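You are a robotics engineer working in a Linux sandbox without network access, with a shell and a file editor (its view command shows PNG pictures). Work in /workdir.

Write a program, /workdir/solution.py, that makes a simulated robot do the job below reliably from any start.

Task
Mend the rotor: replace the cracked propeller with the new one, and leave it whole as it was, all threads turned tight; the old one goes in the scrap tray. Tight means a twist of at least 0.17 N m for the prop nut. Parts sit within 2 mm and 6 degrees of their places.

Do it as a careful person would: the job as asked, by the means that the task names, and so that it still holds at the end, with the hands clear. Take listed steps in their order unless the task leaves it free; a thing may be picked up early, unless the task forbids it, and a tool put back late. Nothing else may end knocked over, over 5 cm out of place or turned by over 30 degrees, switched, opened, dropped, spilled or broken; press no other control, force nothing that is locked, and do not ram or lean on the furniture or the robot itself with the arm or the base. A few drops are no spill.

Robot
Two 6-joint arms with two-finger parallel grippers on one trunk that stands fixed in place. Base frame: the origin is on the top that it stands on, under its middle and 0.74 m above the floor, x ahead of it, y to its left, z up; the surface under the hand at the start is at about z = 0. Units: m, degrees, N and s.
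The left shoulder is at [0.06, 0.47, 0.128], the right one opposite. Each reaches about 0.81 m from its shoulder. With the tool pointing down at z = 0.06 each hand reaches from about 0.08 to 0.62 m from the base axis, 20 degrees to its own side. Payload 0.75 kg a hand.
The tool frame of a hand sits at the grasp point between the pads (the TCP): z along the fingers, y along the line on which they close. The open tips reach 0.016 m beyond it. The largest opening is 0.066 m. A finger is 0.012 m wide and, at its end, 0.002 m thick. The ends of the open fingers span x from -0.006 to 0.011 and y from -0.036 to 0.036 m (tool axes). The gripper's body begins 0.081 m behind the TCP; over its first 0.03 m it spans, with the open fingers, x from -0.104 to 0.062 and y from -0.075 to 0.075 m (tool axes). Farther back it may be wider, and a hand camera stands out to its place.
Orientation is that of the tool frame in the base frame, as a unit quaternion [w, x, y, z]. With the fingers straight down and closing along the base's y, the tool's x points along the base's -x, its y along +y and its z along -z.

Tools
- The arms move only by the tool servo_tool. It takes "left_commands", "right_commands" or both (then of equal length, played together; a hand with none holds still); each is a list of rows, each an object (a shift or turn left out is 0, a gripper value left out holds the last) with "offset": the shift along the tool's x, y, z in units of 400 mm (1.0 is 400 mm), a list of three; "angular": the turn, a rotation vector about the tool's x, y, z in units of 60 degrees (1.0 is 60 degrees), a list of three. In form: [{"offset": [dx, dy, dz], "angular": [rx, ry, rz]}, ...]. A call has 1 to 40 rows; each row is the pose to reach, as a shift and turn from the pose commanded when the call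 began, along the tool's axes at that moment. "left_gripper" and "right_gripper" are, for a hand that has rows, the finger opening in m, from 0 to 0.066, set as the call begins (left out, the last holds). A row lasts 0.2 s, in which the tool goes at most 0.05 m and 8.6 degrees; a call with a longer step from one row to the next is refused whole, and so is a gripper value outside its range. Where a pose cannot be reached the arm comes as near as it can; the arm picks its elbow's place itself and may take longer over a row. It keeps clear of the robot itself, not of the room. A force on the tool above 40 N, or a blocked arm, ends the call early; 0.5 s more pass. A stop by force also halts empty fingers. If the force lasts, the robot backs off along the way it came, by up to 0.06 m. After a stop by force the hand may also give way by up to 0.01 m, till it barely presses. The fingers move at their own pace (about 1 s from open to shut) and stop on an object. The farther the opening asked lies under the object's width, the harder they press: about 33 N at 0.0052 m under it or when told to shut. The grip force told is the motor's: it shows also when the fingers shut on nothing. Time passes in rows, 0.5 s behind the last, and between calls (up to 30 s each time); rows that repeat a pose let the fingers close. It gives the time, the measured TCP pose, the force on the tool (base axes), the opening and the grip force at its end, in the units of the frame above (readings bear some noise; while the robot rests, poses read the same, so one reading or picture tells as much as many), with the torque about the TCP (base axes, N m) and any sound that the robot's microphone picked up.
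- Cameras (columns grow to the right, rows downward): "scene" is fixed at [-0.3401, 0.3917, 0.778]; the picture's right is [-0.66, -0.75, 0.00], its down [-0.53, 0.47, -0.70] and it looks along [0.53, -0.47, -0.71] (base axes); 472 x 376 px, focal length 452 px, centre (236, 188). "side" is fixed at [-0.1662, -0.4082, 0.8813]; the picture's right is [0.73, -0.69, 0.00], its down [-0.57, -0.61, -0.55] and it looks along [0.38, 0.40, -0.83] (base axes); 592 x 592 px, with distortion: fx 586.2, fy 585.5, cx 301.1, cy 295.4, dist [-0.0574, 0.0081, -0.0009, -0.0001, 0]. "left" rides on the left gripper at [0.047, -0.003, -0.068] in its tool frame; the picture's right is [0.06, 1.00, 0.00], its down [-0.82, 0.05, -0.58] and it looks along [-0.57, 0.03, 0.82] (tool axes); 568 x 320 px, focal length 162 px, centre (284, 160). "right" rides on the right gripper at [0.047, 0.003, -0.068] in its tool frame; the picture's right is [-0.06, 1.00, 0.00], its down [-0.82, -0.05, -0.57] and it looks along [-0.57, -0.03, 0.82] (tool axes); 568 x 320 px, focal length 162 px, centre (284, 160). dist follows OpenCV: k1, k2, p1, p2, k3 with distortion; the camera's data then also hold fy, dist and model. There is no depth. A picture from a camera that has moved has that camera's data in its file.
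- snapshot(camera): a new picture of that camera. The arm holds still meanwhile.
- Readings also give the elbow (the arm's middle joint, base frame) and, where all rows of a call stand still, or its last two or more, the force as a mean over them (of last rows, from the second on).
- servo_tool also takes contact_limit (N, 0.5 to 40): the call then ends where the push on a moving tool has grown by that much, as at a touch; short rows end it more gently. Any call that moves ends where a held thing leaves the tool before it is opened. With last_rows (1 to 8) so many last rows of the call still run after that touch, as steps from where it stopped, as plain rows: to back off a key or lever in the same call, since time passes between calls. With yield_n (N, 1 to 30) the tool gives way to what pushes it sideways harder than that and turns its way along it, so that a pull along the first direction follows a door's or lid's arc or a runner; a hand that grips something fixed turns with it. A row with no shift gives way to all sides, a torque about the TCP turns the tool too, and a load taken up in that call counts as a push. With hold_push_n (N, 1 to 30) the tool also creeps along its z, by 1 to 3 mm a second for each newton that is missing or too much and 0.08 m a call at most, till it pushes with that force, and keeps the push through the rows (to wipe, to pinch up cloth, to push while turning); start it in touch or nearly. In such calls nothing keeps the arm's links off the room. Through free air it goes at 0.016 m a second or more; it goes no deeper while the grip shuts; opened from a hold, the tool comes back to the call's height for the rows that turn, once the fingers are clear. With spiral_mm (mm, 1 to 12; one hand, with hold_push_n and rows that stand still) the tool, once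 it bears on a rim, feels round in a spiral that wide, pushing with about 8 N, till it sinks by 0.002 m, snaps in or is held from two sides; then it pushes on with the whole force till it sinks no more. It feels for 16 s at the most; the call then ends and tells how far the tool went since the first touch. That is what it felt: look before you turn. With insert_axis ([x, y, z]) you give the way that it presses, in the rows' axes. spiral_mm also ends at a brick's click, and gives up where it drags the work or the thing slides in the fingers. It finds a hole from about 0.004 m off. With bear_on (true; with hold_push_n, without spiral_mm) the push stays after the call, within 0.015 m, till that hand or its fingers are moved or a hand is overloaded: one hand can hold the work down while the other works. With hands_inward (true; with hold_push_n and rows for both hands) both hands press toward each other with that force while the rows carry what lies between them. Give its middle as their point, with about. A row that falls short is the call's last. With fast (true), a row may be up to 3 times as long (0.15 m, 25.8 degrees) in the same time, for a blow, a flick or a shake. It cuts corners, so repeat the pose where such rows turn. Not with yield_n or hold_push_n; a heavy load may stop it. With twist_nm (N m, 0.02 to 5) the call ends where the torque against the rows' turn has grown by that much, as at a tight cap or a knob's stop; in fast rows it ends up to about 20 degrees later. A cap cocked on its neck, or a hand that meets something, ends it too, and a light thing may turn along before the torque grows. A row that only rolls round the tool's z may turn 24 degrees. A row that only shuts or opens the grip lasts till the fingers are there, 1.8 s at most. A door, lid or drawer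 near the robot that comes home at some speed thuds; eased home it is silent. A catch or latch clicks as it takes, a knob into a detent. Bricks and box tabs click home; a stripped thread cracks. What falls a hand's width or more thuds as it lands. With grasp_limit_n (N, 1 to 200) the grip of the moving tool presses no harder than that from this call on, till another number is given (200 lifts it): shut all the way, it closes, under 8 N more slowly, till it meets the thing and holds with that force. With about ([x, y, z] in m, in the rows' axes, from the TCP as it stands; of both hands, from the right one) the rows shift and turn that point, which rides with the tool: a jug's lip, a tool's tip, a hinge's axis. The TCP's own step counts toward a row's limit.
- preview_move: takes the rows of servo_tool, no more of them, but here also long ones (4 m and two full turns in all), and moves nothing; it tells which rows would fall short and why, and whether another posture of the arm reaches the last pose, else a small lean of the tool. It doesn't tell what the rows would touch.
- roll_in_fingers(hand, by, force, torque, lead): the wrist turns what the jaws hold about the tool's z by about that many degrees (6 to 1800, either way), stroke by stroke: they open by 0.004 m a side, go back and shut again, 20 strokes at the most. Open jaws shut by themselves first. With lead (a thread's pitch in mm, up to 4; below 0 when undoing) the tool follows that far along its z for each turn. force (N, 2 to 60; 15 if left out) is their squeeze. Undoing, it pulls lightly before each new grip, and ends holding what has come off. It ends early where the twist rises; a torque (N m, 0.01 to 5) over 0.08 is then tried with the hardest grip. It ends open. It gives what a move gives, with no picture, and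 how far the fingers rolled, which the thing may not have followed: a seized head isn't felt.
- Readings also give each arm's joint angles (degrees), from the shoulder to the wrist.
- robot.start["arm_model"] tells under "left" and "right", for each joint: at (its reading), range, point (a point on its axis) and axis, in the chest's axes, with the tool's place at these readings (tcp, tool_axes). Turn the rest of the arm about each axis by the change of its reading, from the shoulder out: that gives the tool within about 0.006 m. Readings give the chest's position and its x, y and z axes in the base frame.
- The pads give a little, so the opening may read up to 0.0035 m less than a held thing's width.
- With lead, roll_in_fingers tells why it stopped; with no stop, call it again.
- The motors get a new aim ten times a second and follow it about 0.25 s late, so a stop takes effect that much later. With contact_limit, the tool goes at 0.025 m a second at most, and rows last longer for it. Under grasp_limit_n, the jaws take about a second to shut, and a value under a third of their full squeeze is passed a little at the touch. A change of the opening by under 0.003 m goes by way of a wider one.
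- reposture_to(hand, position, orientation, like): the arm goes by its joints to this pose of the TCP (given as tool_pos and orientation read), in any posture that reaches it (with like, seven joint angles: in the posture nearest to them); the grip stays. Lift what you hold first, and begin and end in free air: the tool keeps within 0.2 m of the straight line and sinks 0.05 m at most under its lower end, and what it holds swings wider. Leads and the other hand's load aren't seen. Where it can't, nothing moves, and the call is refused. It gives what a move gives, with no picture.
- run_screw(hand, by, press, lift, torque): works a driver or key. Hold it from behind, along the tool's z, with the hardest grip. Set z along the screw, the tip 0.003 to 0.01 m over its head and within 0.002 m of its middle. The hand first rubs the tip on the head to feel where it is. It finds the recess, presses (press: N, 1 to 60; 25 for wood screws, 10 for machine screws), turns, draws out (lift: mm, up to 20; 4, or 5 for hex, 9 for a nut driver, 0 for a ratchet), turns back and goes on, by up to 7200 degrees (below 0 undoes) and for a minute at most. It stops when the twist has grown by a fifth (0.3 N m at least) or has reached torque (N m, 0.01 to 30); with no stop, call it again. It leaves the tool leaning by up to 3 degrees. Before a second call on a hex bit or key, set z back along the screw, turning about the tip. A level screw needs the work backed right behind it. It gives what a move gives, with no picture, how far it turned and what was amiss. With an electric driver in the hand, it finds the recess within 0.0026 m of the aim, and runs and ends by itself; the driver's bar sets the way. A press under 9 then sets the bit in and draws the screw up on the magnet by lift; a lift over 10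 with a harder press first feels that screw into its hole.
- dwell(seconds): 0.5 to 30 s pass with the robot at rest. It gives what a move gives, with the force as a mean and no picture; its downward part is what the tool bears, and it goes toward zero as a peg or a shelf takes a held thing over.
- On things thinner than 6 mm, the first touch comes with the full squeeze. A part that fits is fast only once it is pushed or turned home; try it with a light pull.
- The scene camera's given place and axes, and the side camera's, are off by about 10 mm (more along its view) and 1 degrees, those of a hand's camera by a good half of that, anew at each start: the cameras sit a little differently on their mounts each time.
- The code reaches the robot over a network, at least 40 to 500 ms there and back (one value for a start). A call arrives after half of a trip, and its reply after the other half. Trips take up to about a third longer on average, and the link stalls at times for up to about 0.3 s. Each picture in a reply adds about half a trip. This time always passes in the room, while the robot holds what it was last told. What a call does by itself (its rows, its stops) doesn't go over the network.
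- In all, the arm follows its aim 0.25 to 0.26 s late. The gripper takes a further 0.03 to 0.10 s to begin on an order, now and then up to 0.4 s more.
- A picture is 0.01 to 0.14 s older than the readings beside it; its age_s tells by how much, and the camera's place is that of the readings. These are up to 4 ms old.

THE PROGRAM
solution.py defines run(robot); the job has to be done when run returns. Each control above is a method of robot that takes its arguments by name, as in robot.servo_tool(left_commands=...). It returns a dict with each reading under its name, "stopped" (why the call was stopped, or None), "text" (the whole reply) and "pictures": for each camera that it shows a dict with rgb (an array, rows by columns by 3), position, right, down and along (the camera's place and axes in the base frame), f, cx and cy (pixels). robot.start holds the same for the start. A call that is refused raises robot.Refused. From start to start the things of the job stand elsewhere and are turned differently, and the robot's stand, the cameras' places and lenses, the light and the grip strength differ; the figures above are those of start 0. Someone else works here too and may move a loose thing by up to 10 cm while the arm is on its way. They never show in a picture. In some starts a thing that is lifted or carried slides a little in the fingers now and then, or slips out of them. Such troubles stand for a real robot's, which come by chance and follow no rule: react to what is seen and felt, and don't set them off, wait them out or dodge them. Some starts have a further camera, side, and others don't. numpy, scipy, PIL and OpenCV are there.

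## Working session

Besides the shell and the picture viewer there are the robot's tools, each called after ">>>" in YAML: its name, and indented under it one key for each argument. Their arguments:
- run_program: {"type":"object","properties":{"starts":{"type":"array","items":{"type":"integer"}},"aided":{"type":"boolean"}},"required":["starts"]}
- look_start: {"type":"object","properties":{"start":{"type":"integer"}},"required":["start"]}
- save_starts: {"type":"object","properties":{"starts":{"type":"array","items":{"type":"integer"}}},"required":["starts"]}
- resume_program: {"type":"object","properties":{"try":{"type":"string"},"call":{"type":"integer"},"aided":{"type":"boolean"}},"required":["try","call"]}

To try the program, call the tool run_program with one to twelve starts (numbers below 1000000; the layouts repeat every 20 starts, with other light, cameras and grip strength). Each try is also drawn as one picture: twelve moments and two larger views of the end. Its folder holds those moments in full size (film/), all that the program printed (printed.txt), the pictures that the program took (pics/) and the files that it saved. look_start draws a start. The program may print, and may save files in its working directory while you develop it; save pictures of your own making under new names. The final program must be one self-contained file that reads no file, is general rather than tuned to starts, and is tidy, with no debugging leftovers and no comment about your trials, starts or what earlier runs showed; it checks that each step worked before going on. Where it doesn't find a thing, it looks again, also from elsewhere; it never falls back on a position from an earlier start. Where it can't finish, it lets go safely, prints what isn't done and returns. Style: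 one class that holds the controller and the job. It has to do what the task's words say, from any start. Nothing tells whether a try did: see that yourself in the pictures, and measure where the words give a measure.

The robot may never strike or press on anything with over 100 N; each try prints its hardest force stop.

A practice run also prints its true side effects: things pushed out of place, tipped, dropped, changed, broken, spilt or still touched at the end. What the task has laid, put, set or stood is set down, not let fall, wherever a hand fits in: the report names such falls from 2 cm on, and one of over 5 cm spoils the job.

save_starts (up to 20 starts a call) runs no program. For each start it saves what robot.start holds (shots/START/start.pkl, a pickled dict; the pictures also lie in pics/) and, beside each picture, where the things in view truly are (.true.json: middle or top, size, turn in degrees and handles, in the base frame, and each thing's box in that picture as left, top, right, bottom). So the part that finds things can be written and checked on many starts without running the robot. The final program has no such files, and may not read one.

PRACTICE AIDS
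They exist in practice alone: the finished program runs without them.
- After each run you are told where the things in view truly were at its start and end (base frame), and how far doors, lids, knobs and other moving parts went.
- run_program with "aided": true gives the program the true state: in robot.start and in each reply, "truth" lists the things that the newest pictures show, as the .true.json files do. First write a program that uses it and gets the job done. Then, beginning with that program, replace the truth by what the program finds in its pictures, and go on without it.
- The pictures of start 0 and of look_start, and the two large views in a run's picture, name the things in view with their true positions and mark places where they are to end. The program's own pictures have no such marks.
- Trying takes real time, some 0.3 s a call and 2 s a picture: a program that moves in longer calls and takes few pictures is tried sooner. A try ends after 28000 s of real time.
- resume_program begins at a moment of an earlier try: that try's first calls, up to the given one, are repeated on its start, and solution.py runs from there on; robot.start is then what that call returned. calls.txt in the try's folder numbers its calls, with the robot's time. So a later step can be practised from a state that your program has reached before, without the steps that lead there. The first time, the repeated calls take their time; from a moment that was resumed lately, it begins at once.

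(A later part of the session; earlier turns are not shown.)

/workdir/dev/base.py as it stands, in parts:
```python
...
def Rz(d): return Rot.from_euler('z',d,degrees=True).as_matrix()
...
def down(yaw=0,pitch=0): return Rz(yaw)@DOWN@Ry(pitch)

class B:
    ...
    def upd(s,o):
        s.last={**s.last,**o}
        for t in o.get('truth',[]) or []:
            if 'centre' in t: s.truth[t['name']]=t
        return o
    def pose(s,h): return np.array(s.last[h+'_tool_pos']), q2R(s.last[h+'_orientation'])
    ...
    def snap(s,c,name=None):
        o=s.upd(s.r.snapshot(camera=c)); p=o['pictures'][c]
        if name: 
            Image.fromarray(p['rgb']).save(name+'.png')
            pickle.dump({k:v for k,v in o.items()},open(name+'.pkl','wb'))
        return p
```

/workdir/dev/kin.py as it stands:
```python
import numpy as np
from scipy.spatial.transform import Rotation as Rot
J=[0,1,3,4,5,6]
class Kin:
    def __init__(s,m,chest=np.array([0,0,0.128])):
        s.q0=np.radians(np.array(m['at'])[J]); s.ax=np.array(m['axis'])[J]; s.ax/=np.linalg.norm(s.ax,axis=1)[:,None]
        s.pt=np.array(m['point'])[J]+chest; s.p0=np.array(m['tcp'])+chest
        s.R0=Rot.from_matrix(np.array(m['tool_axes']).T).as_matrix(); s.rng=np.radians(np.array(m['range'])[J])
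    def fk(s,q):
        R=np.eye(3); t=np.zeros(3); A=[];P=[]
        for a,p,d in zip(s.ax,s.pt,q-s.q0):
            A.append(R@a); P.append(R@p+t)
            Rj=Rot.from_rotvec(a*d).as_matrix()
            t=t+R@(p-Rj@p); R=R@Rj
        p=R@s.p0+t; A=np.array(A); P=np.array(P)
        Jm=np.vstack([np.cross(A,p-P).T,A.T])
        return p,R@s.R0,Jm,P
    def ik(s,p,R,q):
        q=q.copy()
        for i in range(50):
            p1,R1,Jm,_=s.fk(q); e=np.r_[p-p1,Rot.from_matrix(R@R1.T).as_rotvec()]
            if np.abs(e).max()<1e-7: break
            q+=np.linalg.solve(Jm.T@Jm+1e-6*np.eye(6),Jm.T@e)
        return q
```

View /workdir/pics/m.png

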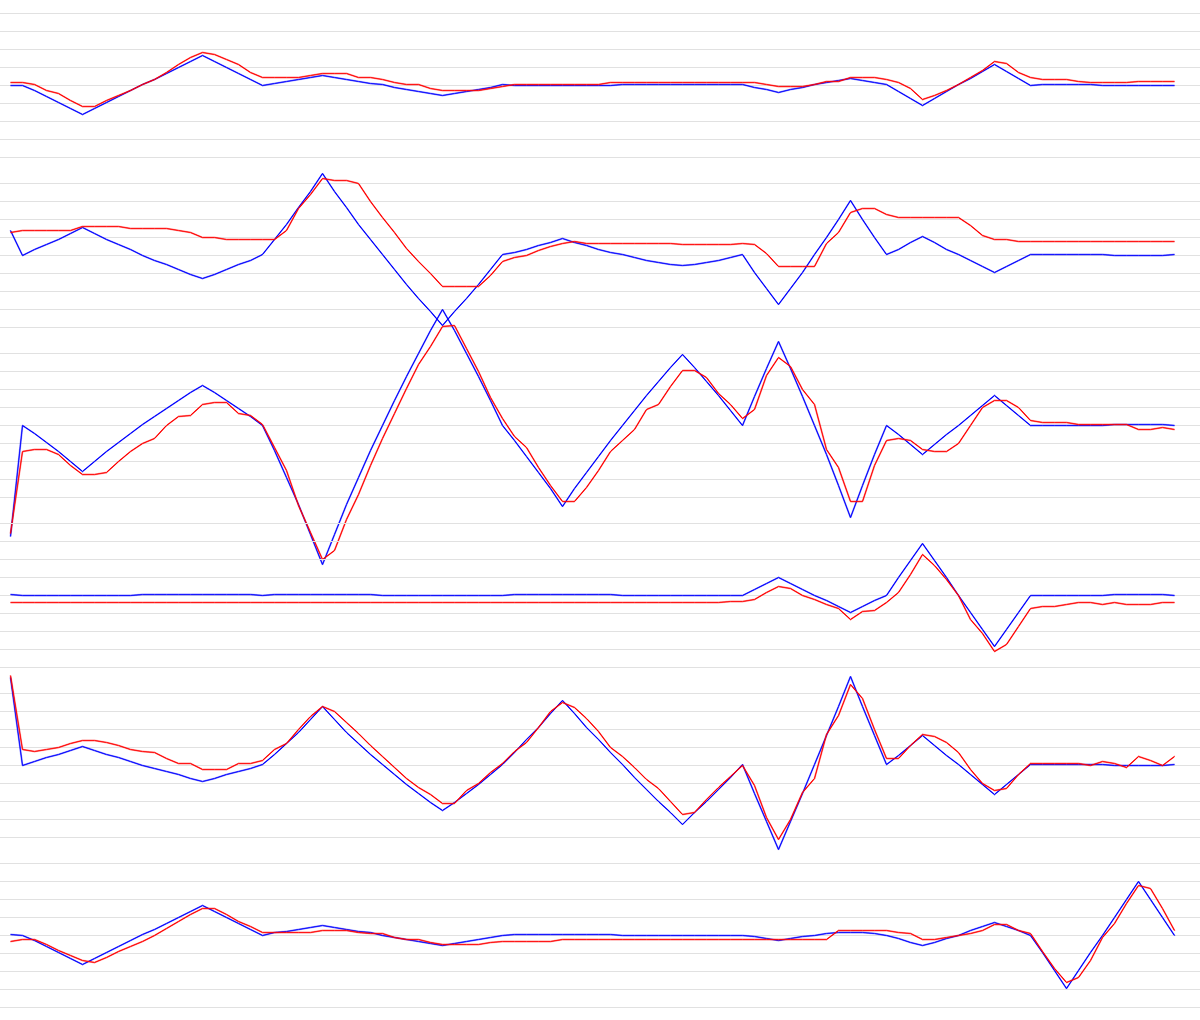

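```bash
cd /workdir; cat dev/kin.py dev/base.py > dev/lib.py; cat >> dev/lib.py <<'EOF'
WID=np.radians([0.42,2.4,1.25,0.4,0.55,0.5])
class C(B):
    def __init__(s,robot):
        super().__init__(robot)
        s.K={h:Kin(robot.start['arm_model'][h]) for h in ('left','right')}
        s.cmd={h:s.pose(h) for h in s.K}
        s.slack={h:WID*0.5 for h in s.K}
        s.verbose=True
    def q(s,h):
        return s.K[h].ik(*s.pose(h),np.radians(np.array(s.last[h+'_joint angles'])[J]))
    def send(s,h,poses,grip=None,**kw):
        pc,Rc=s.cmd[h]; K=s.K[h]; q0=s.q(h); c0=K.ik(pc,Rc,q0)
        rows=[{'offset':(Rc.T@(p-pc)/0.4).tolist(),'angular':(np.degrees(Rot.from_matrix(Rc.T@R).as_rotvec())/60).tolist()} for p,R in poses]
        a={h+'_commands':rows}
        if grip is not None: a[h+'_gripper']=grip
        o=s.upd(s.r.servo_tool(**a,**kw))
        q1=s.q(h)
        if o['stopped']:
            print('STOP',o['stopped']); s.cmd[h]=s.pose(h); s.slack[h]=WID*0.5
        else:
            s.cmd[h]=poses[-1]; c=c0; sl=s.slack[h]
            for p,R in poses:
                c1=K.ik(p,R,c); sl=np.clip(sl-(c1-c),0,WID); c=c1
            if np.abs(c-c0).max()<0.1:
                d=q1-q0; thr=np.radians([0.1,0.25,0.4,0.2,0.4,0.2])
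                sl=np.where((d>thr)&(c>c0),0,np.where((d<-thr)&(c<c0),WID,sl))
            s.slack[h]=sl
        return o
    def line(s,h,p,R,step=0.03,astep=8.0):
        pc,Rc=s.cmd[h]; dr=Rot.from_matrix(Rc.T@R).as_rotvec()
        n=int(max(1,np.ceil(np.linalg.norm(p-pc)/step),np.ceil(np.degrees(np.linalg.norm(dr))/astep)))
        return [(pc+(p-pc)*k/n,Rc@Rot.from_rotvec(dr*k/n).as_matrix()) for k in range(1,n+1)]
    def move(s,h,p,R,grip=None,step=0.03,**kw):
        return s.send(h,s.line(h,np.array(p,float),R,step),grip,**kw)
    def err(s,h,p,R):
        p1,R1=s.pose(h); return (p1-p)*1000,np.degrees(Rot.from_matrix(R1@R.T).as_rotvec())
    def nudge(s,h,p,R,grip=None,step=0.02,gain=0.85,**kw):
        K=s.K[h]; q=s.q(h); c=K.ik(*s.cmd[h],q); d=K.ik(np.array(p,float),R,q)-q
        small=np.radians([0.03,0.1,0.1,0.15,0.15,0.2]); sl=s.slack[h]
        c=c+d+gain*np.where(d>small,sl,np.where(d<-small,sl-WID,0))
        pc,Rc=K.fk(c)[:2]
        return s.move(h,pc,Rc,grip,step,**kw)
    def settle(s,h,p,R,tol=0.5,ztol=1.0,atol=0.6,n=6,grip=None):
        E=[]
        for i in range(n):
            e,a=s.err(h,p,R); E.append('%.1f/%.1f/%.1f'%(np.hypot(e[0],e[1]),e[2],np.linalg.norm(a)))
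            if np.hypot(e[0],e[1])<tol and abs(e[2])<ztol and np.linalg.norm(a)<atol and (i or grip is None): break
            s.nudge(h,p,R,grip)
        if s.verbose: print('settle',h,np.round(p,4),' '.join(E))
    def grip(s,h,w,**kw):
        return s.send(h,[s.cmd[h]],w,**kw)
    def spin(s,h,deg,dz=0,rate=20,**kw):
        pc,Rc=s.cmd[h]; n=int(np.ceil(abs(deg)/rate))
        rows=[{'offset':[0,0,dz*k/n/0.4],'angular':[0,0,deg*k/n/60]} for k in range(1,n+1)]
        o=s.upd(s.r.servo_tool(**{h+'_commands':rows},**kw))
        if o['stopped']: print('STOP',o['stopped']); s.cmd[h]=s.pose(h)
        else: s.cmd[h]=(pc+Rc[:,2]*dz,Rc@Rz(deg))
        return o
def brief(o,h='right'):
    return ' | '.join(l.replace(h+'_','') for l in o['text'].split('\n') if not l.startswith(('left' if h=='right' else 'right','chest',h+'_elbow')))
def tr(b):
    print('   ',[(k[:9],t['centre'],t['yaw'],t['tilt']) for k,t in b.truth.items() if 'prop' in k])
EOF
cat dev/lib.py > solution.py; cat >> solution.py <<'EOF'
def run(robot):
    b=C(robot); h='right'
    n=np.array(b.truth['prop nut']['centre'])
    b.move('left',[0.25,0.33,0.3],down(0))
    b.move(h,n+[0,0,0.06],down(0))
    rng=np.random.default_rng(0)
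    for i in range(10):
        b.settle(h,n+[0,0,0.06]+rng.normal(size=3)*0.003,down(0))
    b.move(h,n+[0,0,0.06],down(-40))
    b.settle(h,n+[0,0,0.06],down(-40))
    p=n+[0,0.002,0.012]
    b.settle(h,p,down(-40),grip=0.045)
    for i in range(12):
        b.snap(h,'a%02d'%i); tr(b)
        o=b.grip(h,0.0); print(brief(o))
        o=b.spin(h,-180,-0.0006); print(brief(o))
        z0=b.pose(h)[0][2]
        pc,Rc=b.cmd[h]
        o=b.move(h,pc+[0,0,0.02],Rc,step=0.005); print(brief(o))
        b.snap(h,'b%02d'%i); tr(b)
        if b.truth['prop nut']['centre'][2]>0.156: break
        b.move(h,pc,Rc,step=0.005)
        b.grip(h,0.045)
        b.spin(h,180)
        p=p+[0,0,0.0006]
        b.settle(h,p,down(-40))
EOF
```

```text
(no output)
```

>>> run_program:
  starts: [0]
  aided: true

```text
start 0: the program ran to its end; ended at 277 s after 231 calls; force stops 0; side effects: rotor nut is still touched; picture: runs/006_start0/film.png
truly, at the start (base frame, m): new propeller middle [0.142, -0.246, 0.007], turned -161.0 degrees; prop washer middle [0.2, 0.01, 0.13], turned -90.0 degrees; prop nut middle [0.2, 0.01, 0.144], turned -90.0 degrees; cracked propeller middle [0.2, 0.01, 0.119], turned -90.0 degrees; scrap tray top [0.255, 0.26, 0.004], turned -90.0 degrees; leaflet middle [0.494, -0.093, 0.133], turned -84.0 degrees; scrap tray middle [0.255, 0.26, 0.014], turned -90.0 degrees; peg board middle [0.23, -0.23, 0.008], turned -90.0 degrees
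truly, at the end (base frame, m): new propeller middle [0.142, -0.246, 0.007], turned -161.0 degrees; prop washer middle [0.2, 0.01, 0.13], turned -90.0 degrees; prop nut middle [0.2, 0.01, 0.15], turned -60.0 degrees; cracked propeller middle [0.2, 0.01, 0.119], turned -90.0 degrees; scrap tray top [0.255, 0.26, 0.004], turned -90.0 degrees; peg board middle [0.23, -0.23, 0.008], turned -90.0 degrees; scrap tray middle [0.255, 0.26, 0.014], turned -90.0 degrees; leaflet middle [0.494, -0.093, 0.133], turned -84.0 degrees
e: [0.12, -0.08, -0.02] | opening: 0.0273 | gripper_force: 33.2 | joint angles: [74.4, 31.1, 0.0, 57.4, 0.3, 90.9, -65.9] | right joints allow a turn about the tool's z of: [240.0, -100.0]
t: 248.3 | tool_pos: [0.1954, 0.0199, 0.1624] | orientation: [0.007, 0.943, -0.333, -0.002] | wrist_force: [-2.5, -0.9, -24.7] | torque: [0.68, -0.18, 0.06] | opening: 0.0273 | gripper_force: 33.0 | joint angles: [74.4, 32.4, 0.0, 55.1, 0.3, 93.2, -66.7] | right joints allow a turn about the tool's z of: [240.0, -100.0]
    [('new prope', [0.142, -0.246, 0.007], -161.0, 3), ('prop wash', [0.2, 0.01, 0.13], -90.0, 0), ('prop nut', [0.2, 0.01, 0.15], -85.0, 0), ('cracked p', [0.2, 0.01, 0.119], -90.0, 0)]
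settle right [0.2    0.012  0.1626] 4.6/-5.0/1.5 0.7/-11.4/1.7 1.1/0.1/0.6 1.2/1.8/0.8 1.0/1.7/0.3 1.0/-4.4/0.5
    [('new prope', [0.142, -0.246, 0.007], -161.0, 3), ('prop wash', [0.2, 0.01, 0.13], -90.0, 0), ('prop nut', [0.2, 0.01, 0.15], -85.0, 0), ('cracked p', [0.2, 0.01, 0.119], -90.0, 0)]
t: 261.3 | tool_pos: [0.2028, 0.0132, 0.1667] | orientation: [0.002, 0.348, 0.938, 0.008] | wrist_force: [-0.3, 3.0, -10.5] | mean force: [0.78, 3.47, -7.62] | torque: [0.36, -0.29, -0.06] | opening: 0.0273 | gripper_force: 33.2 | joint angles: [73.6, 29.8, 0.0, 58.8, -0.2, 90.5, 114.3] | right joints allow a turn about the tool's z of: [60.0, -290.0]
STOP stopped in row 5 (right hand): the held thing left the tool; the commanded pose is now the measured one
t: 262.8 | tool_pos: [0.2027, 0.0115, 0.1727] | orientation: [0.003, -0.068, 0.998, 0.006] | wrist_force: [-1.0, -2.8, -1.2] | torque: [-0.08, 0.01, -0.03] | opening: 0.0 | gripper_force: 20.6 | joint angles: [73.5, 29.6, 0.0, 58.0, 0.0, 91.7, 65.6] | right joints allow a turn about the tool's z of: [100.0, -240.0] | stopped in row 5 (right hand): the held thing left the tool; the commanded pose is now the measured one
t: 264.4 | tool_pos: [0.2023, 0.0105, 0.1893] | orientation: [0.003, -0.061, 0.998, 0.006] | wrist_force: [-3.0, -8.6, -4.4] | torque: [0.21, -0.07, 0.06] | opening: 0.0 | gripper_force: 20.4 | joint angles: [73.5, 29.6, 0.0, 54.7, 0.0, 94.9, 66.4] | right joints allow a turn about the tool's z of: [100.0, -240.0]
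    [('new prope', [0.142, -0.246, 0.007], -161.0, 3), ('prop wash', [0.2, 0.01, 0.13], -90.0, 0), ('prop nut', [0.2, 0.01, 0.15], -60.0, 0), ('cracked p', [0.2, 0.01, 0.119], -90.0, 0)]
settle right [0.2    0.012  0.1632] 3.6/6.9/61.5 5.4/-16.9/2.6 6.2/9.0/2.1 7.7/15.1/3.0 7.5/-8.6/3.1 8.1/-4.4/3.1
```

```bash
cd /workdir/runs/006_start0; cut -c1-290 printed.txt | sed -e 's/orientation: \[[^]]*\] | //' -e 's/joints allow.*//' | head -60
```

```text
settle right [0.2004 0.0096 0.2059] 4.7/-1.5/0.5 2.0/0.4/0.2 2.3/-4.6/0.9 0.5/4.2/0.9 1.7/0.8/0.5 1.4/1.9/0.5
settle right [0.2003 0.0084 0.2051] 1.0/-1.6/0.4 1.7/-2.4/0.5 1.2/2.2/0.6 2.3/-1.0/0.3 1.7/3.1/0.4 1.0/-4.9/0.6
settle right [0.2039 0.0128 0.2019] 6.4/5.0/0.4 0.3/2.3/0.4 0.7/0.4/0.2 2.4/-3.7/1.1 2.6/3.2/0.8 2.0/2.0/0.5
settle right [0.1962 0.0081 0.2041] 8.0/-4.5/0.4 0.1/-0.5/0.3
settle right [0.193  0.0093 0.2003] 3.4/3.3/0.3 1.8/0.6/0.4 0.7/-0.4/0.5 0.5/3.3/0.6 2.1/-2.3/0.5 0.4/0.4/0.3
settle right [0.1978 0.0084 0.2031] 5.2/-2.4/0.3 0.6/1.0/0.4 1.2/-3.8/0.5 0.3/3.4/0.2 0.6/-0.9/0.4 1.3/1.5/0.3
settle right [0.2012 0.0131 0.2036] 7.2/-5.1/0.5 0.9/5.0/0.9 1.0/1.0/0.4 1.3/-3.2/0.7 1.9/5.2/0.7 0.7/-7.2/0.7
settle right [0.2041 0.008  0.2051] 5.5/-0.1/0.2 1.7/-0.7/0.2 0.8/3.8/0.3 0.3/-2.1/0.3 0.9/1.2/0.2 0.3/-0.2/0.3
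settle right [0.2027 0.0103 0.2018] 2.6/3.1/0.3 0.7/-4.1/0.7 2.2/-2.7/0.4 1.1/0.8/0.3 0.4/3.4/0.5 2.2/-2.1/0.4
settle right [0.1972 0.0086 0.2047] 7.5/2.3/0.5 1.0/-3.9/0.6 1.1/1.4/0.5 1.5/4.3/0.6 1.2/-4.8/0.6 1.3/1.2/0.3
settle right [0.2   0.01  0.204] 1.2/2.7/0.6 2.2/2.2/0.4 0.5/0.2/0.4 0.5/-3.2/0.7 2.2/-3.1/0.6 1.1/0.1/0.5
settle right [0.2   0.012 0.156] 2.1/52.6/0.8 0.7/0.4/0.6 1.3/-5.5/0.4 0.4/2.5/0.5 1.3/2.2/0.5 0.9/-3.1/0.7
    [('new prope', [0.142, -0.246, 0.007], -161.0, 3), ('prop wash', [0.2, 0.01, 0.13], -90.0, 0), ('prop nut', [0.2, 0.01, 0.144], -90.0, 0), ('cracked p', [0.2, 0.01, 0.119], -90.0, 0)]
t: 71.7 | tool_pos: [0.2029, 0.013, 0.1526] | wrist_force: [3.2, 10.8, -0.8] | mean force: [3.66, 11.15, 0.41] | torque: [-0.07, -0.01, -0.07] | opening: 0.0276 | gripper_force: 33.0 | joint angles: [73.4, 30.2, 0.0, 60.7, 0.3, 88.7, 113.6] | ri
t: 74.3 | tool_pos: [0.1957, 0.019, 0.1541] | wrist_force: [1.5, 15.0, 0.0] | torque: [0.22, 0.01, -0.01] | opening: 0.0272 | gripper_force: 33.1 | joint angles: [74.1, 30.2, 0.0, 60.5, 0.9, 87.9, -65.9] | right 
STOP stopped in row 4 (right hand): the held thing left the tool; the commanded pose is now the measured one
t: 76.2 | tool_pos: [0.2012, 0.0121, 0.171] | wrist_force: [0.5, 1.1, 1.1] | torque: [-0.19, 0.13, -0.02] | opening: 0.0 | gripper_force: 24.3 | joint angles: [73.7, 30.2, 0.0, 57.2, 0.0, 92.6, -66.6] | right 
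    [('new prope', [0.142, -0.246, 0.007], -161.0, 3), ('prop wash', [0.2, 0.01, 0.13], -90.0, 0), ('prop nut', [0.2, 0.01, 0.144], 93.0, 0), ('cracked p', [0.2, 0.01, 0.119], -90.0, 0)]
settle right [0.2    0.012  0.1566] 0.6/4.0/1.6 0.9/-0.9/0.3 1.2/-1.0/0.4 2.0/-1.2/0.9 0.9/-1.7/0.4 2.1/2.9/0.6
    [('new prope', [0.142, -0.246, 0.007], -161.0, 3), ('prop wash', [0.2, 0.01, 0.13], -90.0, 0), ('prop nut', [0.2, 0.01, 0.145], 120.0, 0), ('cracked p', [0.2, 0.01, 0.119], -90.0, 0)]
t: 89.0 | tool_pos: [0.2035, 0.0126, 0.1554] | wrist_force: [2.1, 5.3, 1.3] | mean force: [2.18, 5.71, 1.19] | torque: [0.16, 0.0, -0.02] | opening: 0.0274 | gripper_force: 33.0 | joint angles: [73.4, 30.2, 0.0, 60.3, 0.2, 89.2, 113.6] | right j
t: 91.5 | tool_pos: [0.1966, 0.0184, 0.1545] | wrist_force: [1.7, 14.4, 5.1] | torque: [0.34, -0.1, -0.01] | opening: 0.027 | gripper_force: 33.1 | joint angles: [74.0, 30.7, 0.0, 59.6, 0.8, 88.9, -66.0] | right 
t: 93.2 | tool_pos: [0.1965, 0.0187, 0.1547] | wrist_force: [-0.2, 7.8, -22.3] | torque: [0.92, -0.17, 0.07] | opening: 0.0271 | gripper_force: 32.4 | joint angles: [74.1, 32.0, 0.0, 57.4, 0.8, 91.2, -66.8] | right 
    [('new prope', [0.142, -0.246, 0.007], -161.0, 3), ('prop wash', [0.2, 0.01, 0.13], -90.0, 0), ('prop nut', [0.2, 0.01, 0.145], -56.0, 0), ('cracked p', [0.2, 0.01, 0.119], -90.0, 0)]
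settle right [0.2    0.012  0.1572] 2.1/-9.3/1.8 1.2/-6.0/1.0 1.1/-6.5/0.9 1.2/-0.3/0.0 1.9/4.8/0.9 3.3/-3.5/0.9
    [('new prope', [0.142, -0.246, 0.007], -161.0, 3), ('prop wash', [0.2, 0.01, 0.13], -90.0, 0), ('prop nut', [0.2, 0.01, 0.145], -56.0, 0), ('cracked p', [0.2, 0.01, 0.119], -90.0, 0)]
t: 106.2 | tool_pos: [0.2002, 0.0158, 0.1585] | wrist_force: [-0.7, -7.3, -0.1] | mean force: [-1.02, -7.8, -1.0] | torque: [0.26, -0.09, 0.02] | opening: 0.0272 | gripper_force: 33.0 | joint angles: [74.0, 30.3, 0.0, 59.4, -0.3, 89.6, 113.6] | r
t: 108.7 | tool_pos: [0.1969, 0.0183, 0.1587] | wrist_force: [-3.1, -7.2, 0.2] | torque: [0.17, -0.05, -0.03] | opening: 0.0272 | gripper_force: 32.9 | joint angles: [74.3, 30.8, 0.0, 58.6, 0.1, 89.9, -65.5] | right 
t: 110.2 | tool_pos: [0.1968, 0.0188, 0.159] | wrist_force: [-3.1, -7.3, -18.6] | torque: [0.56, -0.22, -0.02] | opening: 0.0271 | gripper_force: 33.0 | joint angles: [74.3, 32.7, 0.0, 55.3, 0.1, 93.2, -66.2] | right 
    [('new prope', [0.142, -0.246, 0.007], -161.0, 3), ('prop wash', [0.2, 0.01, 0.13], -90.0, 0), ('prop nut', [0.2, 0.01, 0.146], 124.0, 0), ('cracked p', [0.2, 0.01, 0.119], -90.0, 0)]
settle right [0.2    0.012  0.1578] 5.6/-2.1/1.2 3.8/-1.8/1.0 1.2/-8.4/1.3 1.6/-4.7/0.7 4.0/7.0/1.1 0.2/-2.9/0.3
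    [('new prope', [0.142, -0.246, 0.007], -161.0, 3), ('prop wash', [0.2, 0.01, 0.13], -90.0, 0), ('prop nut', [0.2, 0.01, 0.146], 124.0, 0), ('cracked p', [0.2, 0.01, 0.119], -90.0, 0)]
t: 123.4 | tool_pos: [0.2028, 0.0132, 0.1619] | wrist_force: [7.1, 15.5, -0.6] | mean force: [4.04, 7.62, -4.01] | torque: [-0.12, 0.14, -0.08] | opening: 0.0271 | gripper_force: 32.5 | joint angles: [73.6, 29.6, 0.0, 60.0, -0.2, 89.2, 114.2] | ri
STOP stopped in row 7 (right hand): the held thing left the tool; the commanded pose is now the measured one
t: 125.4 | tool_pos: [0.2, 0.0128, 0.1654] | wrist_force: [0.3, 2.0, 1.1] | torque: [-0.19, 0.12, 0.02] | opening: 0.0 | gripper_force: 25.8 | joint angles: [73.9, 29.3, 0.0, 59.8, -0.1, 89.7, 16.5] | right 
t: 126.9 | tool_pos: [0.1999, 0.0126, 0.1843] | wrist_force: [-3.3, -8.1, -4.7] | torque: [0.22, -0.02, -0.02] | opening: 0.0 | gripper_force: 25.7 | joint angles: [74.0, 29.3, 0.0, 56.2, -0.3, 93.2, 16.6] | right 
    [('new prope', [0.142, -0.246, 0.007], -161.0, 3), ('prop wash', [0.2, 0.01, 0.13], -90.0, 0), ('prop nut', [0.2, 0.01, 0.146], -158.0, 0), ('cracked p', [0.2, 0.01, 0.119], -90.0, 0)]
settle right [0.2    0.012  0.1584] 2.1/8.2/61.5 2.5/-8.0/1.7 0.8/-6.3/1.5 0.4/0.3/0.9 2.3/2.8/1.5 0.6/2.9/0.4
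    [('new prope', [0.142, -0.246, 0.007], -161.0, 3), ('prop wash', [0.2, 0.01, 0.13], -90.0, 0), ('prop nut', [0.2, 0.01, 0.146], -158.0, 0), ('cracked p', [0.2, 0.01, 0.119], -90.0, 0)]
t: 142.1 | tool_pos: [0.2027, 0.0132, 0.1569] | wrist_force: [4.7, 14.0, 0.5] | mean force: [4.19, 13.66, 0.9] | torque: [-0.18, -0.08, -0.05] | opening: 0.0283 | gripper_force: 32.7 | joint angles: [73.3, 30.5, 0.0, 59.4, 0.6, 90.0, 113.6] | ri
t: 144.6 | tool_pos: [0.1972, 0.0178, 0.1569] | wrist_force: [1.4, 19.8, -0.2] | torque: [0.3, -0.05, -0.06] | opening: 0.0276 | gripper_force: 33.6 | joint angles: [73.8, 30.4, 0.0, 59.5, 1.4, 89.0, -65.9] | right 
STOP stopped in row 4 (right hand): the held thing left the tool; the commanded pose is now the measured one
t: 146.4 | tool_pos: [0.2046, 0.0107, 0.1744] | wrist_force: [1.3, 3.7, 2.6] | torque: [-0.17, 0.08, 0.01] | opening: 0.0002 | gripper_force: 21.0 | joint angles: [73.1, 30.8, 0.0, 55.5, 0.6, 94.3, -66.6] | right 
    [('new prope', [0.142, -0.246, 0.007], -161.0, 3), ('prop wash', [0.2, 0.01, 0.13], -90.0, 0), ('prop nut', [0.2, 0.01, 0.147], 30.0, 0), ('cracked p', [0.2, 0.01, 0.119], -90.0, 0)]
settle right [0.2   0.012 0.159] 3.1/7.5/20.3 2.1/-9.3/1.1 1.2/-5.7/0.6 1.1/2.6/0.3 1.4/3.2/0.7 2.3/-2.3/0.4
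    [('new prope', [0.142, -0.246, 0.007], -161.0, 3), ('prop wash', [0.2, 0.01, 0.13], -90.0, 0), ('prop nut', [0.2, 0.01, 0.147], 65.0, 0), ('cracked p', [0.2, 0.01, 0.119], -90.0, 0)]
t: 160.7 | tool_pos: [0.2027, 0.0139, 0.1617] | wrist_force: [-1.3, -5.6, -0.1] | mean force: [-0.99, -5.14, -0.43] | torque: [0.14, -0.08, 0.03] | opening: 0.0272 | gripper_force: 32.8 | joint angles: [73.7, 30.4, 0.0, 58.7, -0.2, 90.6, 113.9] |
t: 163.2 | tool_pos: [0.1944, 0.0206, 0.1613] | wrist_force: [-3.1, 6.1, 0.2] | torque: [0.14, 0.04, -0.02] | opening: 0.0272 | gripper_force: 32.9 | joint angles: [74.5, 30.8, 0.0, 58.1, 0.4, 90.1, -65.3] | right 
t: 164.7 | tool_pos: [0.1942, 0.021, 0.1615] | wrist_force: [-4.5, -0.1, -23.6] | torque: [0.66, -0.04, 0.03] | opening: 0.0273 | gripper_force: 33.1 | joint angles: [74.5, 32.7, 0.0, 54.9, 0.4, 93.3, -66.1] | right 
    [('new prope', [0.142, -0.246, 0.007], -161.0, 3), ('prop wash', [0.2, 0.01, 0.13], -90.0, 0), ('prop nut', [0.2, 0.01, 0.148], -116.0, 0), ('cracked p', [0.2, 0.01, 0.119], -90.0, 0)]
settle right [0.2    0.012  0.1596] 1.7/-4.5/0.9 1.7/-5.2/1.5 0.5/-6.1/0.8 0.1/4.6/0.7 1.4/0.5/0.5 1.7/-0.1/0.6
    [('new prope', [0.142, -0.246, 0.007], -161.0, 3), ('prop wash', [0.2, 0.01, 0.13], -90.0, 0), ('prop nut', [0.2, 0.01, 0.147], -118.0, 0), ('cracked p', [0.2, 0.01, 0.119], -90.0, 0)]
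t: 178.4 | tool_pos: [0.2025, 0.0135, 0.1572] | wrist_force: [4.5, 14.9, 0.2] | mean force: [4.04, 14.71, 0.78] | torque: [-0.16, 0.01, -0.03] | opening: 0.0274 | gripper_force: 32.8 | joint angles: [73.5, 30.1, 0.0, 60.0, 0.2, 89.3, 113.4] | rig
t: 181.0 | tool_pos: [0.1959, 0.0188, 0.1591] | wrist_force: [0.6, 17.5, -0.2] | torque: [0.25, 0.06, -0.03] | opening: 0.0271 | gripper_force: 33.5 | joint angles: [74.2, 30.1, 0.0, 59.8, 0.8, 88.6, -65.8] | right 
STOP stopped in row 4 (right hand): the held thing left the tool; the commanded pose is now the measured one
t: 182.8 | tool_pos: [0.2024, 0.0124, 0.1757] | wrist_force: [2.3, 8.3, 2.7] | torque: [-0.22, 0.12, -0.02] | opening: 0.0 | gripper_force: 25.8 | joint angles: [73.6, 30.4, 0.0, 55.9, 0.0, 93.6, -66.7] | right 
    [('new prope', [0.142, -0.246, 0.007], -161.0, 3), ('prop wash', [0.2, 0.01, 0.13], -90.0, 0), ('prop nut', [0.2, 0.01, 0.148], 63.0, 0), ('cracked p', [0.2, 0.01, 0.119], -90.0, 0)]
settle right [0.2    0.012  0.1602] 2.0/5.1/1.1 1.5/-3.5/0.5 1.3/1.0/0.3 1.0/-3.6/0.4 0.4/2.0/0.4 0.4/0.2/0.4
    [('new prope', [0.142, -0.246, 0.007], -161.0, 3), ('prop wash', [0.2, 0.01, 0.13], -90.0, 0), ('prop nut', [0.2, 0.01, 0.148], 88.0, 0), ('cracked p', [0.2, 0.01, 0.119], -90.0, 0)]
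t: 195.4 | tool_pos: [0.2035, 0.0129, 0.159] | wrist_force: [1.0, 0.7, -1.0] | mean force: [1.53, 2.01, 0.49] | torque: [0.31, -0.13, -0.02] | opening: 0.028 | gripper_force: 32.5 | joint angles: [73.5, 30.4, 0.0, 59.3, -0.2, 90.2, 113.4] | right 
```

```bash
cd /workdir; cat dev/lib.py > solution.py; cat >> solution.py <<'EOF'
def run(robot):
    b=C(robot); h='right'
    b.move('left',[0.25,0.33,0.3],down(0))
    b.move(h,[0.22,0.0,0.22],down(0))
    K=b.K[h]; c0=K.ik(*b.cmd[h],b.q(h)); log=[]
    def rec(tag): log.append((tag,b.last['t'],K.ik(*b.cmd[h],b.q(h)),b.q(h),np.radians(np.array(b.last[h+'_joint angles'])[J]),b.pose(h)[0]))
    for j,st in ((1,0.4),(2,0.3),(4,0.3),(0,0.1)):
        for k in list(range(1,9))+list(range(7,-9,-1))+list(range(-7,1)):
            c=c0.copy(); c[j]+=np.radians(st*k)
            b.move(h,*K.fk(c)[:2]); rec(j)
    for k in range(6):
        b.grip(h,None); rec(9)
    for k in range(3):
        b.upd(robot.dwell(seconds=1.0)); rec(10)
    pickle.dump((c0,log),open('log.pkl','wb'))
EOF
```

```text
(no output)
```

>>> run_program:
  starts: [0]
  aided: true

```text
start 0: the program ran to its end; ended at 135 s after 139 calls; force stops 0; side effects: none; picture: runs/007_start0/film.png
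truly, at the start (base frame, m): new propeller middle [0.142, -0.246, 0.007], turned -161.0 degrees; prop washer middle [0.2, 0.01, 0.13], turned -90.0 degrees; prop nut middle [0.2, 0.01, 0.144], turned -90.0 degrees; cracked propeller middle [0.2, 0.01, 0.119], turned -90.0 degrees; scrap tray top [0.255, 0.26, 0.004], turned -90.0 degrees; leaflet middle [0.494, -0.093, 0.133], turned -84.0 degrees; scrap tray middle [0.255, 0.26, 0.014], turned -90.0 degrees; peg board middle [0.23, -0.23, 0.008], turned -90.0 degrees
truly, at the end (base frame, m): new propeller middle [0.142, -0.246, 0.007], turned -161.0 degrees; prop washer middle [0.2, 0.01, 0.13], turned -90.0 degrees; prop nut middle [0.2, 0.01, 0.144], turned -90.0 degrees; cracked propeller middle [0.2, 0.01, 0.119], turned -90.0 degrees; scrap tray top [0.255, 0.26, 0.004], turned -90.0 degrees; scrap tray middle [0.255, 0.26, 0.014], turned -90.0 degrees; leaflet middle [0.494, -0.093, 0.133], turned -84.0 degrees; peg board middle [0.23, -0.23, 0.008], turned -90.0 degrees
```

```bash
cd /workdir; python3 -c "
import pickle,numpy as np
np.set_printoptions(precision=2,suppress=True,linewidth=200,floatmode='fixed')
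c0,log=pickle.load(open('runs/007_start0/log.pkl','rb'))
for i,(tag,t,c,q,r,p) in enumerate(log):
    if i<64 or i>=128 or i%2: print(tag,'%5.2f'%(np.degrees(c-c0)[tag if tag<6 else 0]),np.degrees(q-c0),np.degrees(r-c0)[[1,2,4]].round(1),((p-[0.22,0,0.22])*1000).round(1))
"
```

```text
1  0.40 [-0.28 -0.28  0.41 -0.22 -0.21 -0.33] [-0.20  0.40 -0.20] [ 2.80 -1.70  0.30]
1  0.80 [-0.15 -0.06  0.56 -0.37 -0.51 -0.22] [-0.00  0.40 -0.40] [ 2.50 -0.50 -2.40]
1  1.20 [-0.15  0.59  0.31 -0.34 -0.29 -0.22] [ 0.60  0.40 -0.40] [ 2.70  0.30 -6.70]
1  1.60 [-0.16  1.18  0.26 -0.23 -0.07 -0.09] [ 1.20  0.30 -0.10] [  2.50   0.60 -11.60]
1  2.00 [-0.12  1.28  0.19 -0.31 -0.24 -0.06] [ 1.30  0.20 -0.30] [  2.70   1.50 -12.10]
1  2.40 [-0.14  2.03  0.11 -0.31 -0.18 -0.08] [ 2.00  0.20 -0.30] [  3.20   2.40 -18.20]
1  2.80 [-0.09  2.72 -0.39 -0.32  0.36 -0.03] [ 2.60 -0.20  0.20] [  2.90   2.80 -21.60]
1  3.20 [-0.08  2.71 -0.16 -0.28  0.02 -0.02] [ 2.70 -0.20  0.00] [  2.90   3.40 -22.80]
1  2.80 [-0.04  2.79 -0.24 -0.31  0.12  0.01] [ 2.70 -0.10  0.00] [  2.70   3.40 -23.10]
1  2.40 [-0.04  2.84 -0.72 -0.31  0.56  0.01] [ 2.80 -0.50  0.40] [  2.60   3.20 -21.00]
1  2.00 [-0.02  2.84 -0.80 -0.31  0.64  0.03] [ 2.80 -0.60  0.50] [  2.40   3.20 -20.60]
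1  1.60 [ 0.01  2.71 -0.33 -0.35  0.05  0.06] [ 2.80 -0.40  0.10] [  2.50   3.90 -21.90]
1  1.20 [ 0.02  2.70 -0.32 -0.35  0.04  0.07] [ 2.80 -0.40  0.10] [  2.40   3.90 -21.90]
1  0.80 [ 0.10  2.75 -0.49 -0.34  0.17  0.15] [ 2.70 -0.40  0.10] [  1.70   4.20 -21.40]
1  0.40 [ 0.08  2.19 -0.28 -0.27 -0.06  0.14] [ 2.20 -0.30 -0.10] [  1.50   3.80 -17.60]
1 -0.00 [ 0.12  2.13 -0.25 -0.30  0.07  0.18] [ 2.20 -0.30  0.10] [  1.10   3.30 -17.30]
1 -0.40 [ 0.13  2.06 -0.78 -0.27  0.57  0.20] [ 2.10 -0.70  0.50] [  0.70   2.90 -13.90]
1 -0.80 [ 0.14  1.27 -0.83 -0.30  0.43  0.19] [ 1.30 -0.70  0.30] [ 0.60  2.40 -6.80]
1 -1.20 [ 0.12  1.20 -1.12 -0.19  0.82  0.19] [ 1.20 -1.10  0.80] [ 0.20  1.70 -4.70]
1 -1.60 [ 0.13  0.90 -1.14 -0.19  0.78  0.20] [ 0.90 -1.00  0.70] [ 0.00  1.50 -2.00]
1 -2.00 [ 0.21 -0.07 -0.60 -0.22  0.24  0.17] [ 0.10 -0.80  0.40] [-0.90  0.80  3.70]
1 -2.40 [ 0.17 -0.07 -0.68 -0.22  0.31  0.24] [-0.00 -0.80  0.40] [-0.60  0.60  4.10]
1 -2.80 [ 0.16 -0.42 -0.99 -0.22  0.61  0.23] [-0.50 -0.80  0.40] [-0.80 -0.30  8.70]
1 -3.20 [ 0.15 -1.01 -0.68 -0.14  0.31  0.24] [-0.90 -0.80  0.40] [-1.20 -0.90 12.20]
1 -2.80 [ 0.14 -1.01 -0.66 -0.14  0.29  0.23] [-0.90 -0.80  0.40] [-1.10 -0.90 12.10]
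1 -2.40 [ 0.14 -0.99 -0.63 -0.14  0.24  0.22] [-0.90 -0.70  0.30] [-1.00 -0.80 11.80]
1 -2.00 [ 0.13 -1.04 -0.57 -0.18  0.34  0.20] [-1.00 -0.70  0.40] [-1.00 -1.40 11.90]
1 -1.60 [ 0.15 -1.08 -0.54 -0.26  0.21  0.20] [-1.00 -0.70  0.30] [-0.80 -1.10 12.10]
1 -1.20 [ 0.14 -1.04 -0.58 -0.26  0.21  0.20] [-1.00 -0.70  0.30] [-0.70 -1.00 12.00]
1 -0.80 [ 0.12 -0.99 -0.66 -0.14  0.28  0.20] [-1.00 -0.70  0.20] [-0.90 -0.90 12.00]
1 -0.40 [ 0.09 -0.96 -0.21 -0.18 -0.10  0.16] [-0.90 -0.20 -0.10] [-0.40 -0.70  9.40]
1 -0.00 [ 0.11 -0.62 -0.19 -0.26  0.11  0.17] [-0.60 -0.20  0.00] [-0.40 -0.90  6.30]
2  0.30 [ 0.09 -0.18 -0.19 -0.22  0.29  0.16] [-0.20 -0.10  0.20] [-0.30 -0.80  2.50]
2  0.60 [ 0.09 -0.21 -0.11 -0.22  0.25  0.15] [-0.20 -0.10  0.30] [-0.30 -0.90  2.40]
2  0.90 [ 0.11 -0.01 -0.16 -0.26  0.56  0.17] [-0.00 -0.10  0.50] [-0.60 -1.50  0.90]
2  1.20 [ 0.06  0.05  0.26 -0.15  0.48  0.14] [-0.00  0.30  0.40] [-0.70 -2.10 -1.80]
2  1.50 [ 0.08  0.06  1.20 -0.15 -0.10  0.17] [ 0.10  1.30 -0.20] [-1.00 -2.30 -6.60]
2  1.80 [ 0.12  0.16  1.22 -0.12  0.03  0.21] [ 0.10  1.50 -0.20] [-1.50 -2.50 -7.60]
2  2.10 [ 0.08  0.01  1.55 -0.12 -0.15  0.17] [ 0.10  1.50 -0.10] [-1.30 -3.00 -8.00]
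2  2.40 [ 0.06 -0.03  2.40 -0.27 -0.16  0.24] [ 0.10  2.30 -0.10] [ -1.40  -5.30 -11.90]
2  2.10 [ 0.09 -0.02  1.77 -0.27  0.45  0.27] [0.10 1.70 0.50] [-1.80 -5.70 -8.80]
2  1.80 [ 0.09  0.02  1.70 -0.27  0.50  0.27] [0.10 1.60 0.50] [-1.80 -5.60 -8.70]
2  1.50 [ 0.08  0.08  0.61 -0.27  0.80  0.14] [0.10 0.60 0.80] [-1.10 -4.00 -3.70]
2  1.20 [ 0.11  0.05  0.62 -0.34  0.66  0.15] [0.10 0.60 0.70] [-1.00 -3.60 -3.60]
2  0.90 [ 0.13  0.13  0.49 -0.30  0.61  0.30] [0.20 0.50 0.70] [-1.10 -2.90 -3.60]
2  0.60 [ 0.10  0.21  0.30 -0.12  0.55  0.19] [0.10 0.50 0.40] [-1.20 -2.00 -3.30]
2  0.30 [ 0.09  0.18 -0.10 -0.11  0.61  0.30] [ 0.20 -0.00  0.50] [-0.90 -1.40 -1.00]
2 -0.00 [ 0.10  0.08  0.02 -0.19  0.44  0.29] [ 0.20 -0.10  0.50] [-0.70 -1.30 -0.80]
2 -0.30 [ 0.12  0.10 -0.51 -0.26  0.08  0.29] [ 0.20 -0.50  0.10] [0.20 1.10 1.70]
2 -0.60 [ 0.08  0.24 -1.44 -0.18  0.66  0.27] [ 0.20 -1.30  0.50] [0.40 1.40 5.30]
2 -0.90 [ 0.11  0.20 -1.71 -0.26  0.46  0.28] [ 0.20 -1.70  0.40] [0.80 2.60 7.00]
2 -1.20 [ 0.11  0.20 -1.79 -0.22  0.42  0.29] [ 0.20 -1.80  0.40] [0.80 2.90 7.40]
2 -1.50 [ 0.10  0.32 -1.98 -0.29  0.35  0.26] [ 0.20 -1.80  0.20] [1.40 3.60 7.40]
2 -1.80 [ 0.11  0.26 -2.50 -0.26  0.46  0.28] [ 0.20 -2.40  0.40] [ 1.40  4.30 10.60]
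2 -2.10 [ 0.12  0.16 -2.46 -0.33  0.38  0.28] [ 0.30 -2.60  0.50] [ 1.50  4.30 11.30]
2 -2.40 [ 0.12  0.18 -2.69 -0.25  0.37  0.17] [ 0.30 -2.80  0.50] [ 1.50  4.90 12.30]
2 -2.10 [ 0.16  0.39 -2.91 -0.33  0.23  0.31] [ 0.30 -2.70  0.10] [ 1.80  6.20 11.60]
2 -1.80 [ 0.14  0.18 -2.44 -0.22  0.01  0.32] [ 0.30 -2.50  0.10] [ 1.40  5.70 11.00]
2 -1.50 [ 0.13  0.39 -2.78 -0.29  0.36  0.29] [ 0.30 -2.50  0.20] [ 1.70  5.50 10.90]
2 -1.20 [ 0.18  0.41 -2.21 -0.37  0.35  0.32] [ 0.30 -2.00  0.20] [1.20 4.40 7.80]
2 -0.90 [ 0.15  0.25 -1.57 -0.22  0.16 -0.13] [ 0.30 -1.60  0.20] [0.60 3.50 5.90]
2 -0.60 [ 0.12  0.31 -1.50 -0.29  0.25 -0.18] [ 0.30 -1.50  0.20] [1.00 3.00 5.00]
2 -0.30 [ 0.08  0.28 -0.83 -0.22  0.11 -0.20] [ 0.30 -0.80  0.10] [0.70 1.90 1.80]
2  0.00 [ 0.12  0.26 -0.36 -0.30 -0.12 -0.17] [ 0.30 -0.40 -0.10] [ 0.50  1.60 -0.40]
4  0.60 [ 0.12  0.21 -0.24 -0.22  0.32 -0.16] [ 0.30 -0.30  0.40] [-0.30 -0.10 -0.60]
4  1.20 [ 0.08  0.24  0.14 -0.23  1.00 -0.20] [0.30 0.10 1.10] [-1.00 -3.30 -2.70]
4  1.80 [ 0.09  0.25  0.02 -0.27  1.57 -0.20] [ 0.30 -0.00  1.60] [-1.50 -4.90 -2.20]
4  2.40 [ 0.11  0.26 -0.37 -0.20  2.46 -0.16] [ 0.30 -0.40  2.50] [-2.60 -6.80 -0.20]
4  1.80 [ 0.06  0.33 -0.35 -0.24  2.13 -0.22] [ 0.30 -0.30  2.10] [-1.70 -5.80 -0.90]
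4  1.20 [ 0.04  0.39 -0.08 -0.16  1.21 -0.22] [0.30 0.10 1.10] [-0.90 -3.30 -2.90]
4  0.60 [ 0.09  0.37 -0.53 -0.27  1.28 -0.20] [ 0.30 -0.40  1.10] [-0.70 -2.50 -0.50]
4 -0.00 [ 0.09  0.34 -0.65 -0.15  0.75 -0.17] [ 0.40 -0.60  0.70] [-0.40 -0.40  0.40]
4 -0.60 [ 0.11  0.32 -0.52 -0.26 -0.13 -0.17] [ 0.40 -0.60 -0.10] [ 0.60  2.10 -0.10]
4 -1.20 [ 0.04  0.39 -0.67 -0.18 -0.27 -0.23] [ 0.40 -0.60 -0.40] [1.30 2.90 0.00]
4 -1.80 [ 0.11  0.36 -0.23 -0.25 -1.55 -0.17] [ 0.40 -0.20 -1.60] [ 2.00  6.20 -1.90]
4 -2.40 [ 0.10  0.44 -0.58 -0.14 -1.61 -0.16] [ 0.40 -0.40 -1.70] [ 2.10  7.40 -0.80]
4 -1.80 [ 0.09  0.40 -0.24 -0.17 -2.15 -0.17] [ 0.40 -0.20 -2.10] [ 2.60  8.30 -2.10]
4 -1.20 [ 0.12  0.35 -0.22 -0.25 -1.19 -0.16] [ 0.40 -0.30 -1.20] [ 1.50  5.00 -1.90]
4 -0.60 [ 0.13  0.39 -0.20 -0.22 -0.62 -0.15] [ 0.40 -0.10 -0.70] [ 0.70  3.20 -2.30]
4 -0.00 [ 0.11  0.39 -0.18 -0.18 -0.40 -0.16] [ 0.40 -0.10 -0.40] [ 0.50  2.40 -2.50]
0  0.20 [ 0.10  0.42  0.01 -0.15 -0.36 -0.16] [ 0.40  0.10 -0.40] [ 0.30  1.90 -3.70]
0  0.40 [ 0.31  0.43 -0.05 -0.22 -0.09  0.15] [ 0.40  0.10 -0.20] [-1.50  1.70 -3.50]
0  0.60 [ 0.59  0.42 -0.15 -0.19 -0.09  0.09] [ 0.40 -0.10 -0.20] [-3.80  2.70 -2.90]
0  0.80 [ 0.69  0.48 -0.28 -0.18 -0.01  0.19] [ 0.40 -0.10 -0.20] [-4.60  3.10 -2.70]
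0  0.60 [ 0.71  0.42 -0.17 -0.19 -0.07  0.10] [ 0.40 -0.00 -0.20] [-4.80  3.00 -2.80]
0  0.40 [ 0.74  0.37 -0.10 -0.30 -0.13  0.10] [ 0.40 -0.00 -0.20] [-4.70  2.90 -2.70]
0  0.20 [ 0.46  0.43 -0.42 -0.22  0.28  0.07] [ 0.40 -0.30  0.20] [-2.80  1.70 -1.60]
0 -0.00 [ 0.29  0.38 -0.33 -0.22  0.24  0.02] [ 0.40 -0.30  0.10] [-1.50  1.10 -1.60]
0 -0.20 [ 0.19  0.42 -0.42 -0.22  0.29  0.02] [ 0.40 -0.30  0.20] [-0.60  0.90 -1.50]
0 -0.40 [ 0.08  0.36 -0.53 -0.26  0.20  0.14] [ 0.40 -0.50  0.20] [ 0.50  1.00 -0.40]
0 -0.60 [-0.21  0.34 -0.41 -0.26  0.11  0.08] [ 0.40 -0.40  0.10] [ 2.90  0.20 -0.80]
0 -0.80 [-0.42  0.33 -0.56 -0.26  0.26 -0.02] [ 0.40 -0.60  0.20] [ 4.60 -0.60  0.00]
0 -0.60 [-0.44  0.36 -0.62 -0.26  0.30  0.07] [ 0.40 -0.60  0.30] [ 4.80 -0.60  0.10]
0 -0.40 [-0.44  0.39 -0.67 -0.26  0.32  0.08] [ 0.40 -0.70  0.30] [ 4.80 -0.50  0.10]
0 -0.20 [-0.36  0.39 -0.74 -0.30  0.49 -0.08] [ 0.40 -0.80  0.50] [ 4.10 -0.70  0.40]
0  0.00 [-0.12  0.49 -0.99 -0.30  0.64  0.05] [ 0.50 -0.80  0.50] [2.20 0.20 0.80]
9  0.00 [-0.11  0.51 -0.98 -0.30  0.61  0.05] [ 0.50 -0.80  0.50] [2.20 0.30 0.60]
9  0.00 [-0.10  0.50 -0.96 -0.30  0.61  0.06] [ 0.50 -0.80  0.50] [2.10 0.30 0.60]
9  0.00 [-0.09  0.51 -0.97 -0.30  0.60  0.08] [ 0.50 -0.90  0.50] [2.00 0.40 0.50]
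9  0.00 [-0.09  0.51 -0.97 -0.30  0.60  0.08] [ 0.50 -0.90  0.50] [2.00 0.40 0.50]
9  0.00 [-0.07  0.53 -1.00 -0.30  0.61 -0.02] [ 0.50 -0.90  0.50] [1.90 0.50 0.50]
9  0.00 [-0.06  0.52 -0.98 -0.30  0.60 -0.01] [ 0.50 -0.90  0.50] [1.80 0.50 0.50]
10  0.00 [-0.05  0.53 -0.98 -0.30  0.59  0.00] [ 0.50 -0.90  0.50] [1.70 0.60 0.40]
10  0.00 [-0.02  0.47 -0.85 -0.30  0.53  0.03] [ 0.50 -0.90  0.50] [1.40 0.50 0.30]
10  0.00 [-0.01  0.45 -0.80 -0.30  0.49  0.04] [ 0.50 -0.90  0.50] [1.30 0.50 0.20]
```

```bash
cd /workdir; cat >> dev/lib.py <<'EOF'
def settle2(s,h,p,R,tol=0.5,ztol=1.0,atol=0.7,n=8,grip=None,g=0.9,ga=0.7):
    E=[]; p=np.array(p,float)
    for i in range(n+1):
        e,a=s.err(h,p,R); E.append('%.1f/%.1f/%.1f'%(np.hypot(e[0],e[1]),e[2],np.linalg.norm(a)))
        if i==n or np.hypot(e[0],e[1])<tol and abs(e[2])<ztol and np.linalg.norm(a)<atol and (i or grip is None): break
        pc,Rc=s.cmd[h]; gg=1 if np.linalg.norm(e)>8 else g
        s.move(h,pc-gg*e/1000,Rot.from_rotvec(-(1 if np.linalg.norm(a)>3 else ga)*np.radians(a)).as_matrix()@Rc,grip,step=0.02)
    if s.verbose: print('settle',h,np.round(p,4),' '.join(E))
C.settle=settle2
EOF
cat dev/lib.py > solution.py; cat >> solution.py <<'EOF'
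def run(robot):
    b=C(robot)
    n=np.array(b.truth['prop nut']['centre'])
    b.move('left',[0.25,0.36,0.3],down(0))
    b.move('right',[0.25,-0.36,0.3],down(0))
    for h,sg in (('right',-1),('left',1)):
        sh=np.array([0.06,sg*0.47,0])
        b.move(h,[0.33,sg*0.42,0.16],down(0,15))
        for w in (0.066,0.04,0.012):
            b.grip(h,w); b.snap(h,'%s_cal%d'%(h,w*1000))
        b.move(h,[0.25,sg*0.3,0.25],down(0),grip=0.066)
        if np.linalg.norm((n-sh)[:2])>0.54: continue
        az=np.degrees(np.arctan2(*(n-sh)[1::-1]))
        b.move(h,n+[0,0,0.06],down(az))
        rng=np.random.default_rng(0)
        for i,(yaw,dz) in enumerate(((0,0.06),(0,0.02),(-60,0.02),(-120,0.02),(0,0.035),(60,0.02),(120,0.02),(0,0.02))):
            if i: b.move(h,b.cmd[h][0],down(az+yaw/2))
            b.move(h,n+[0,0,dz+0.008],down(az+yaw))
            b.settle(h,n+[0,0,dz],down(az+yaw),g=[1,0.7][i%2],ga=[0.7,0.3][i//4])
            b.snap(h,'%s_v%d'%(h,i))
        b.move(h,n+[0,0,0.07],down(az))
        b.move(h,[0.25,sg*0.3,0.25],down(0))
EOF
```

```text
(no output)
```

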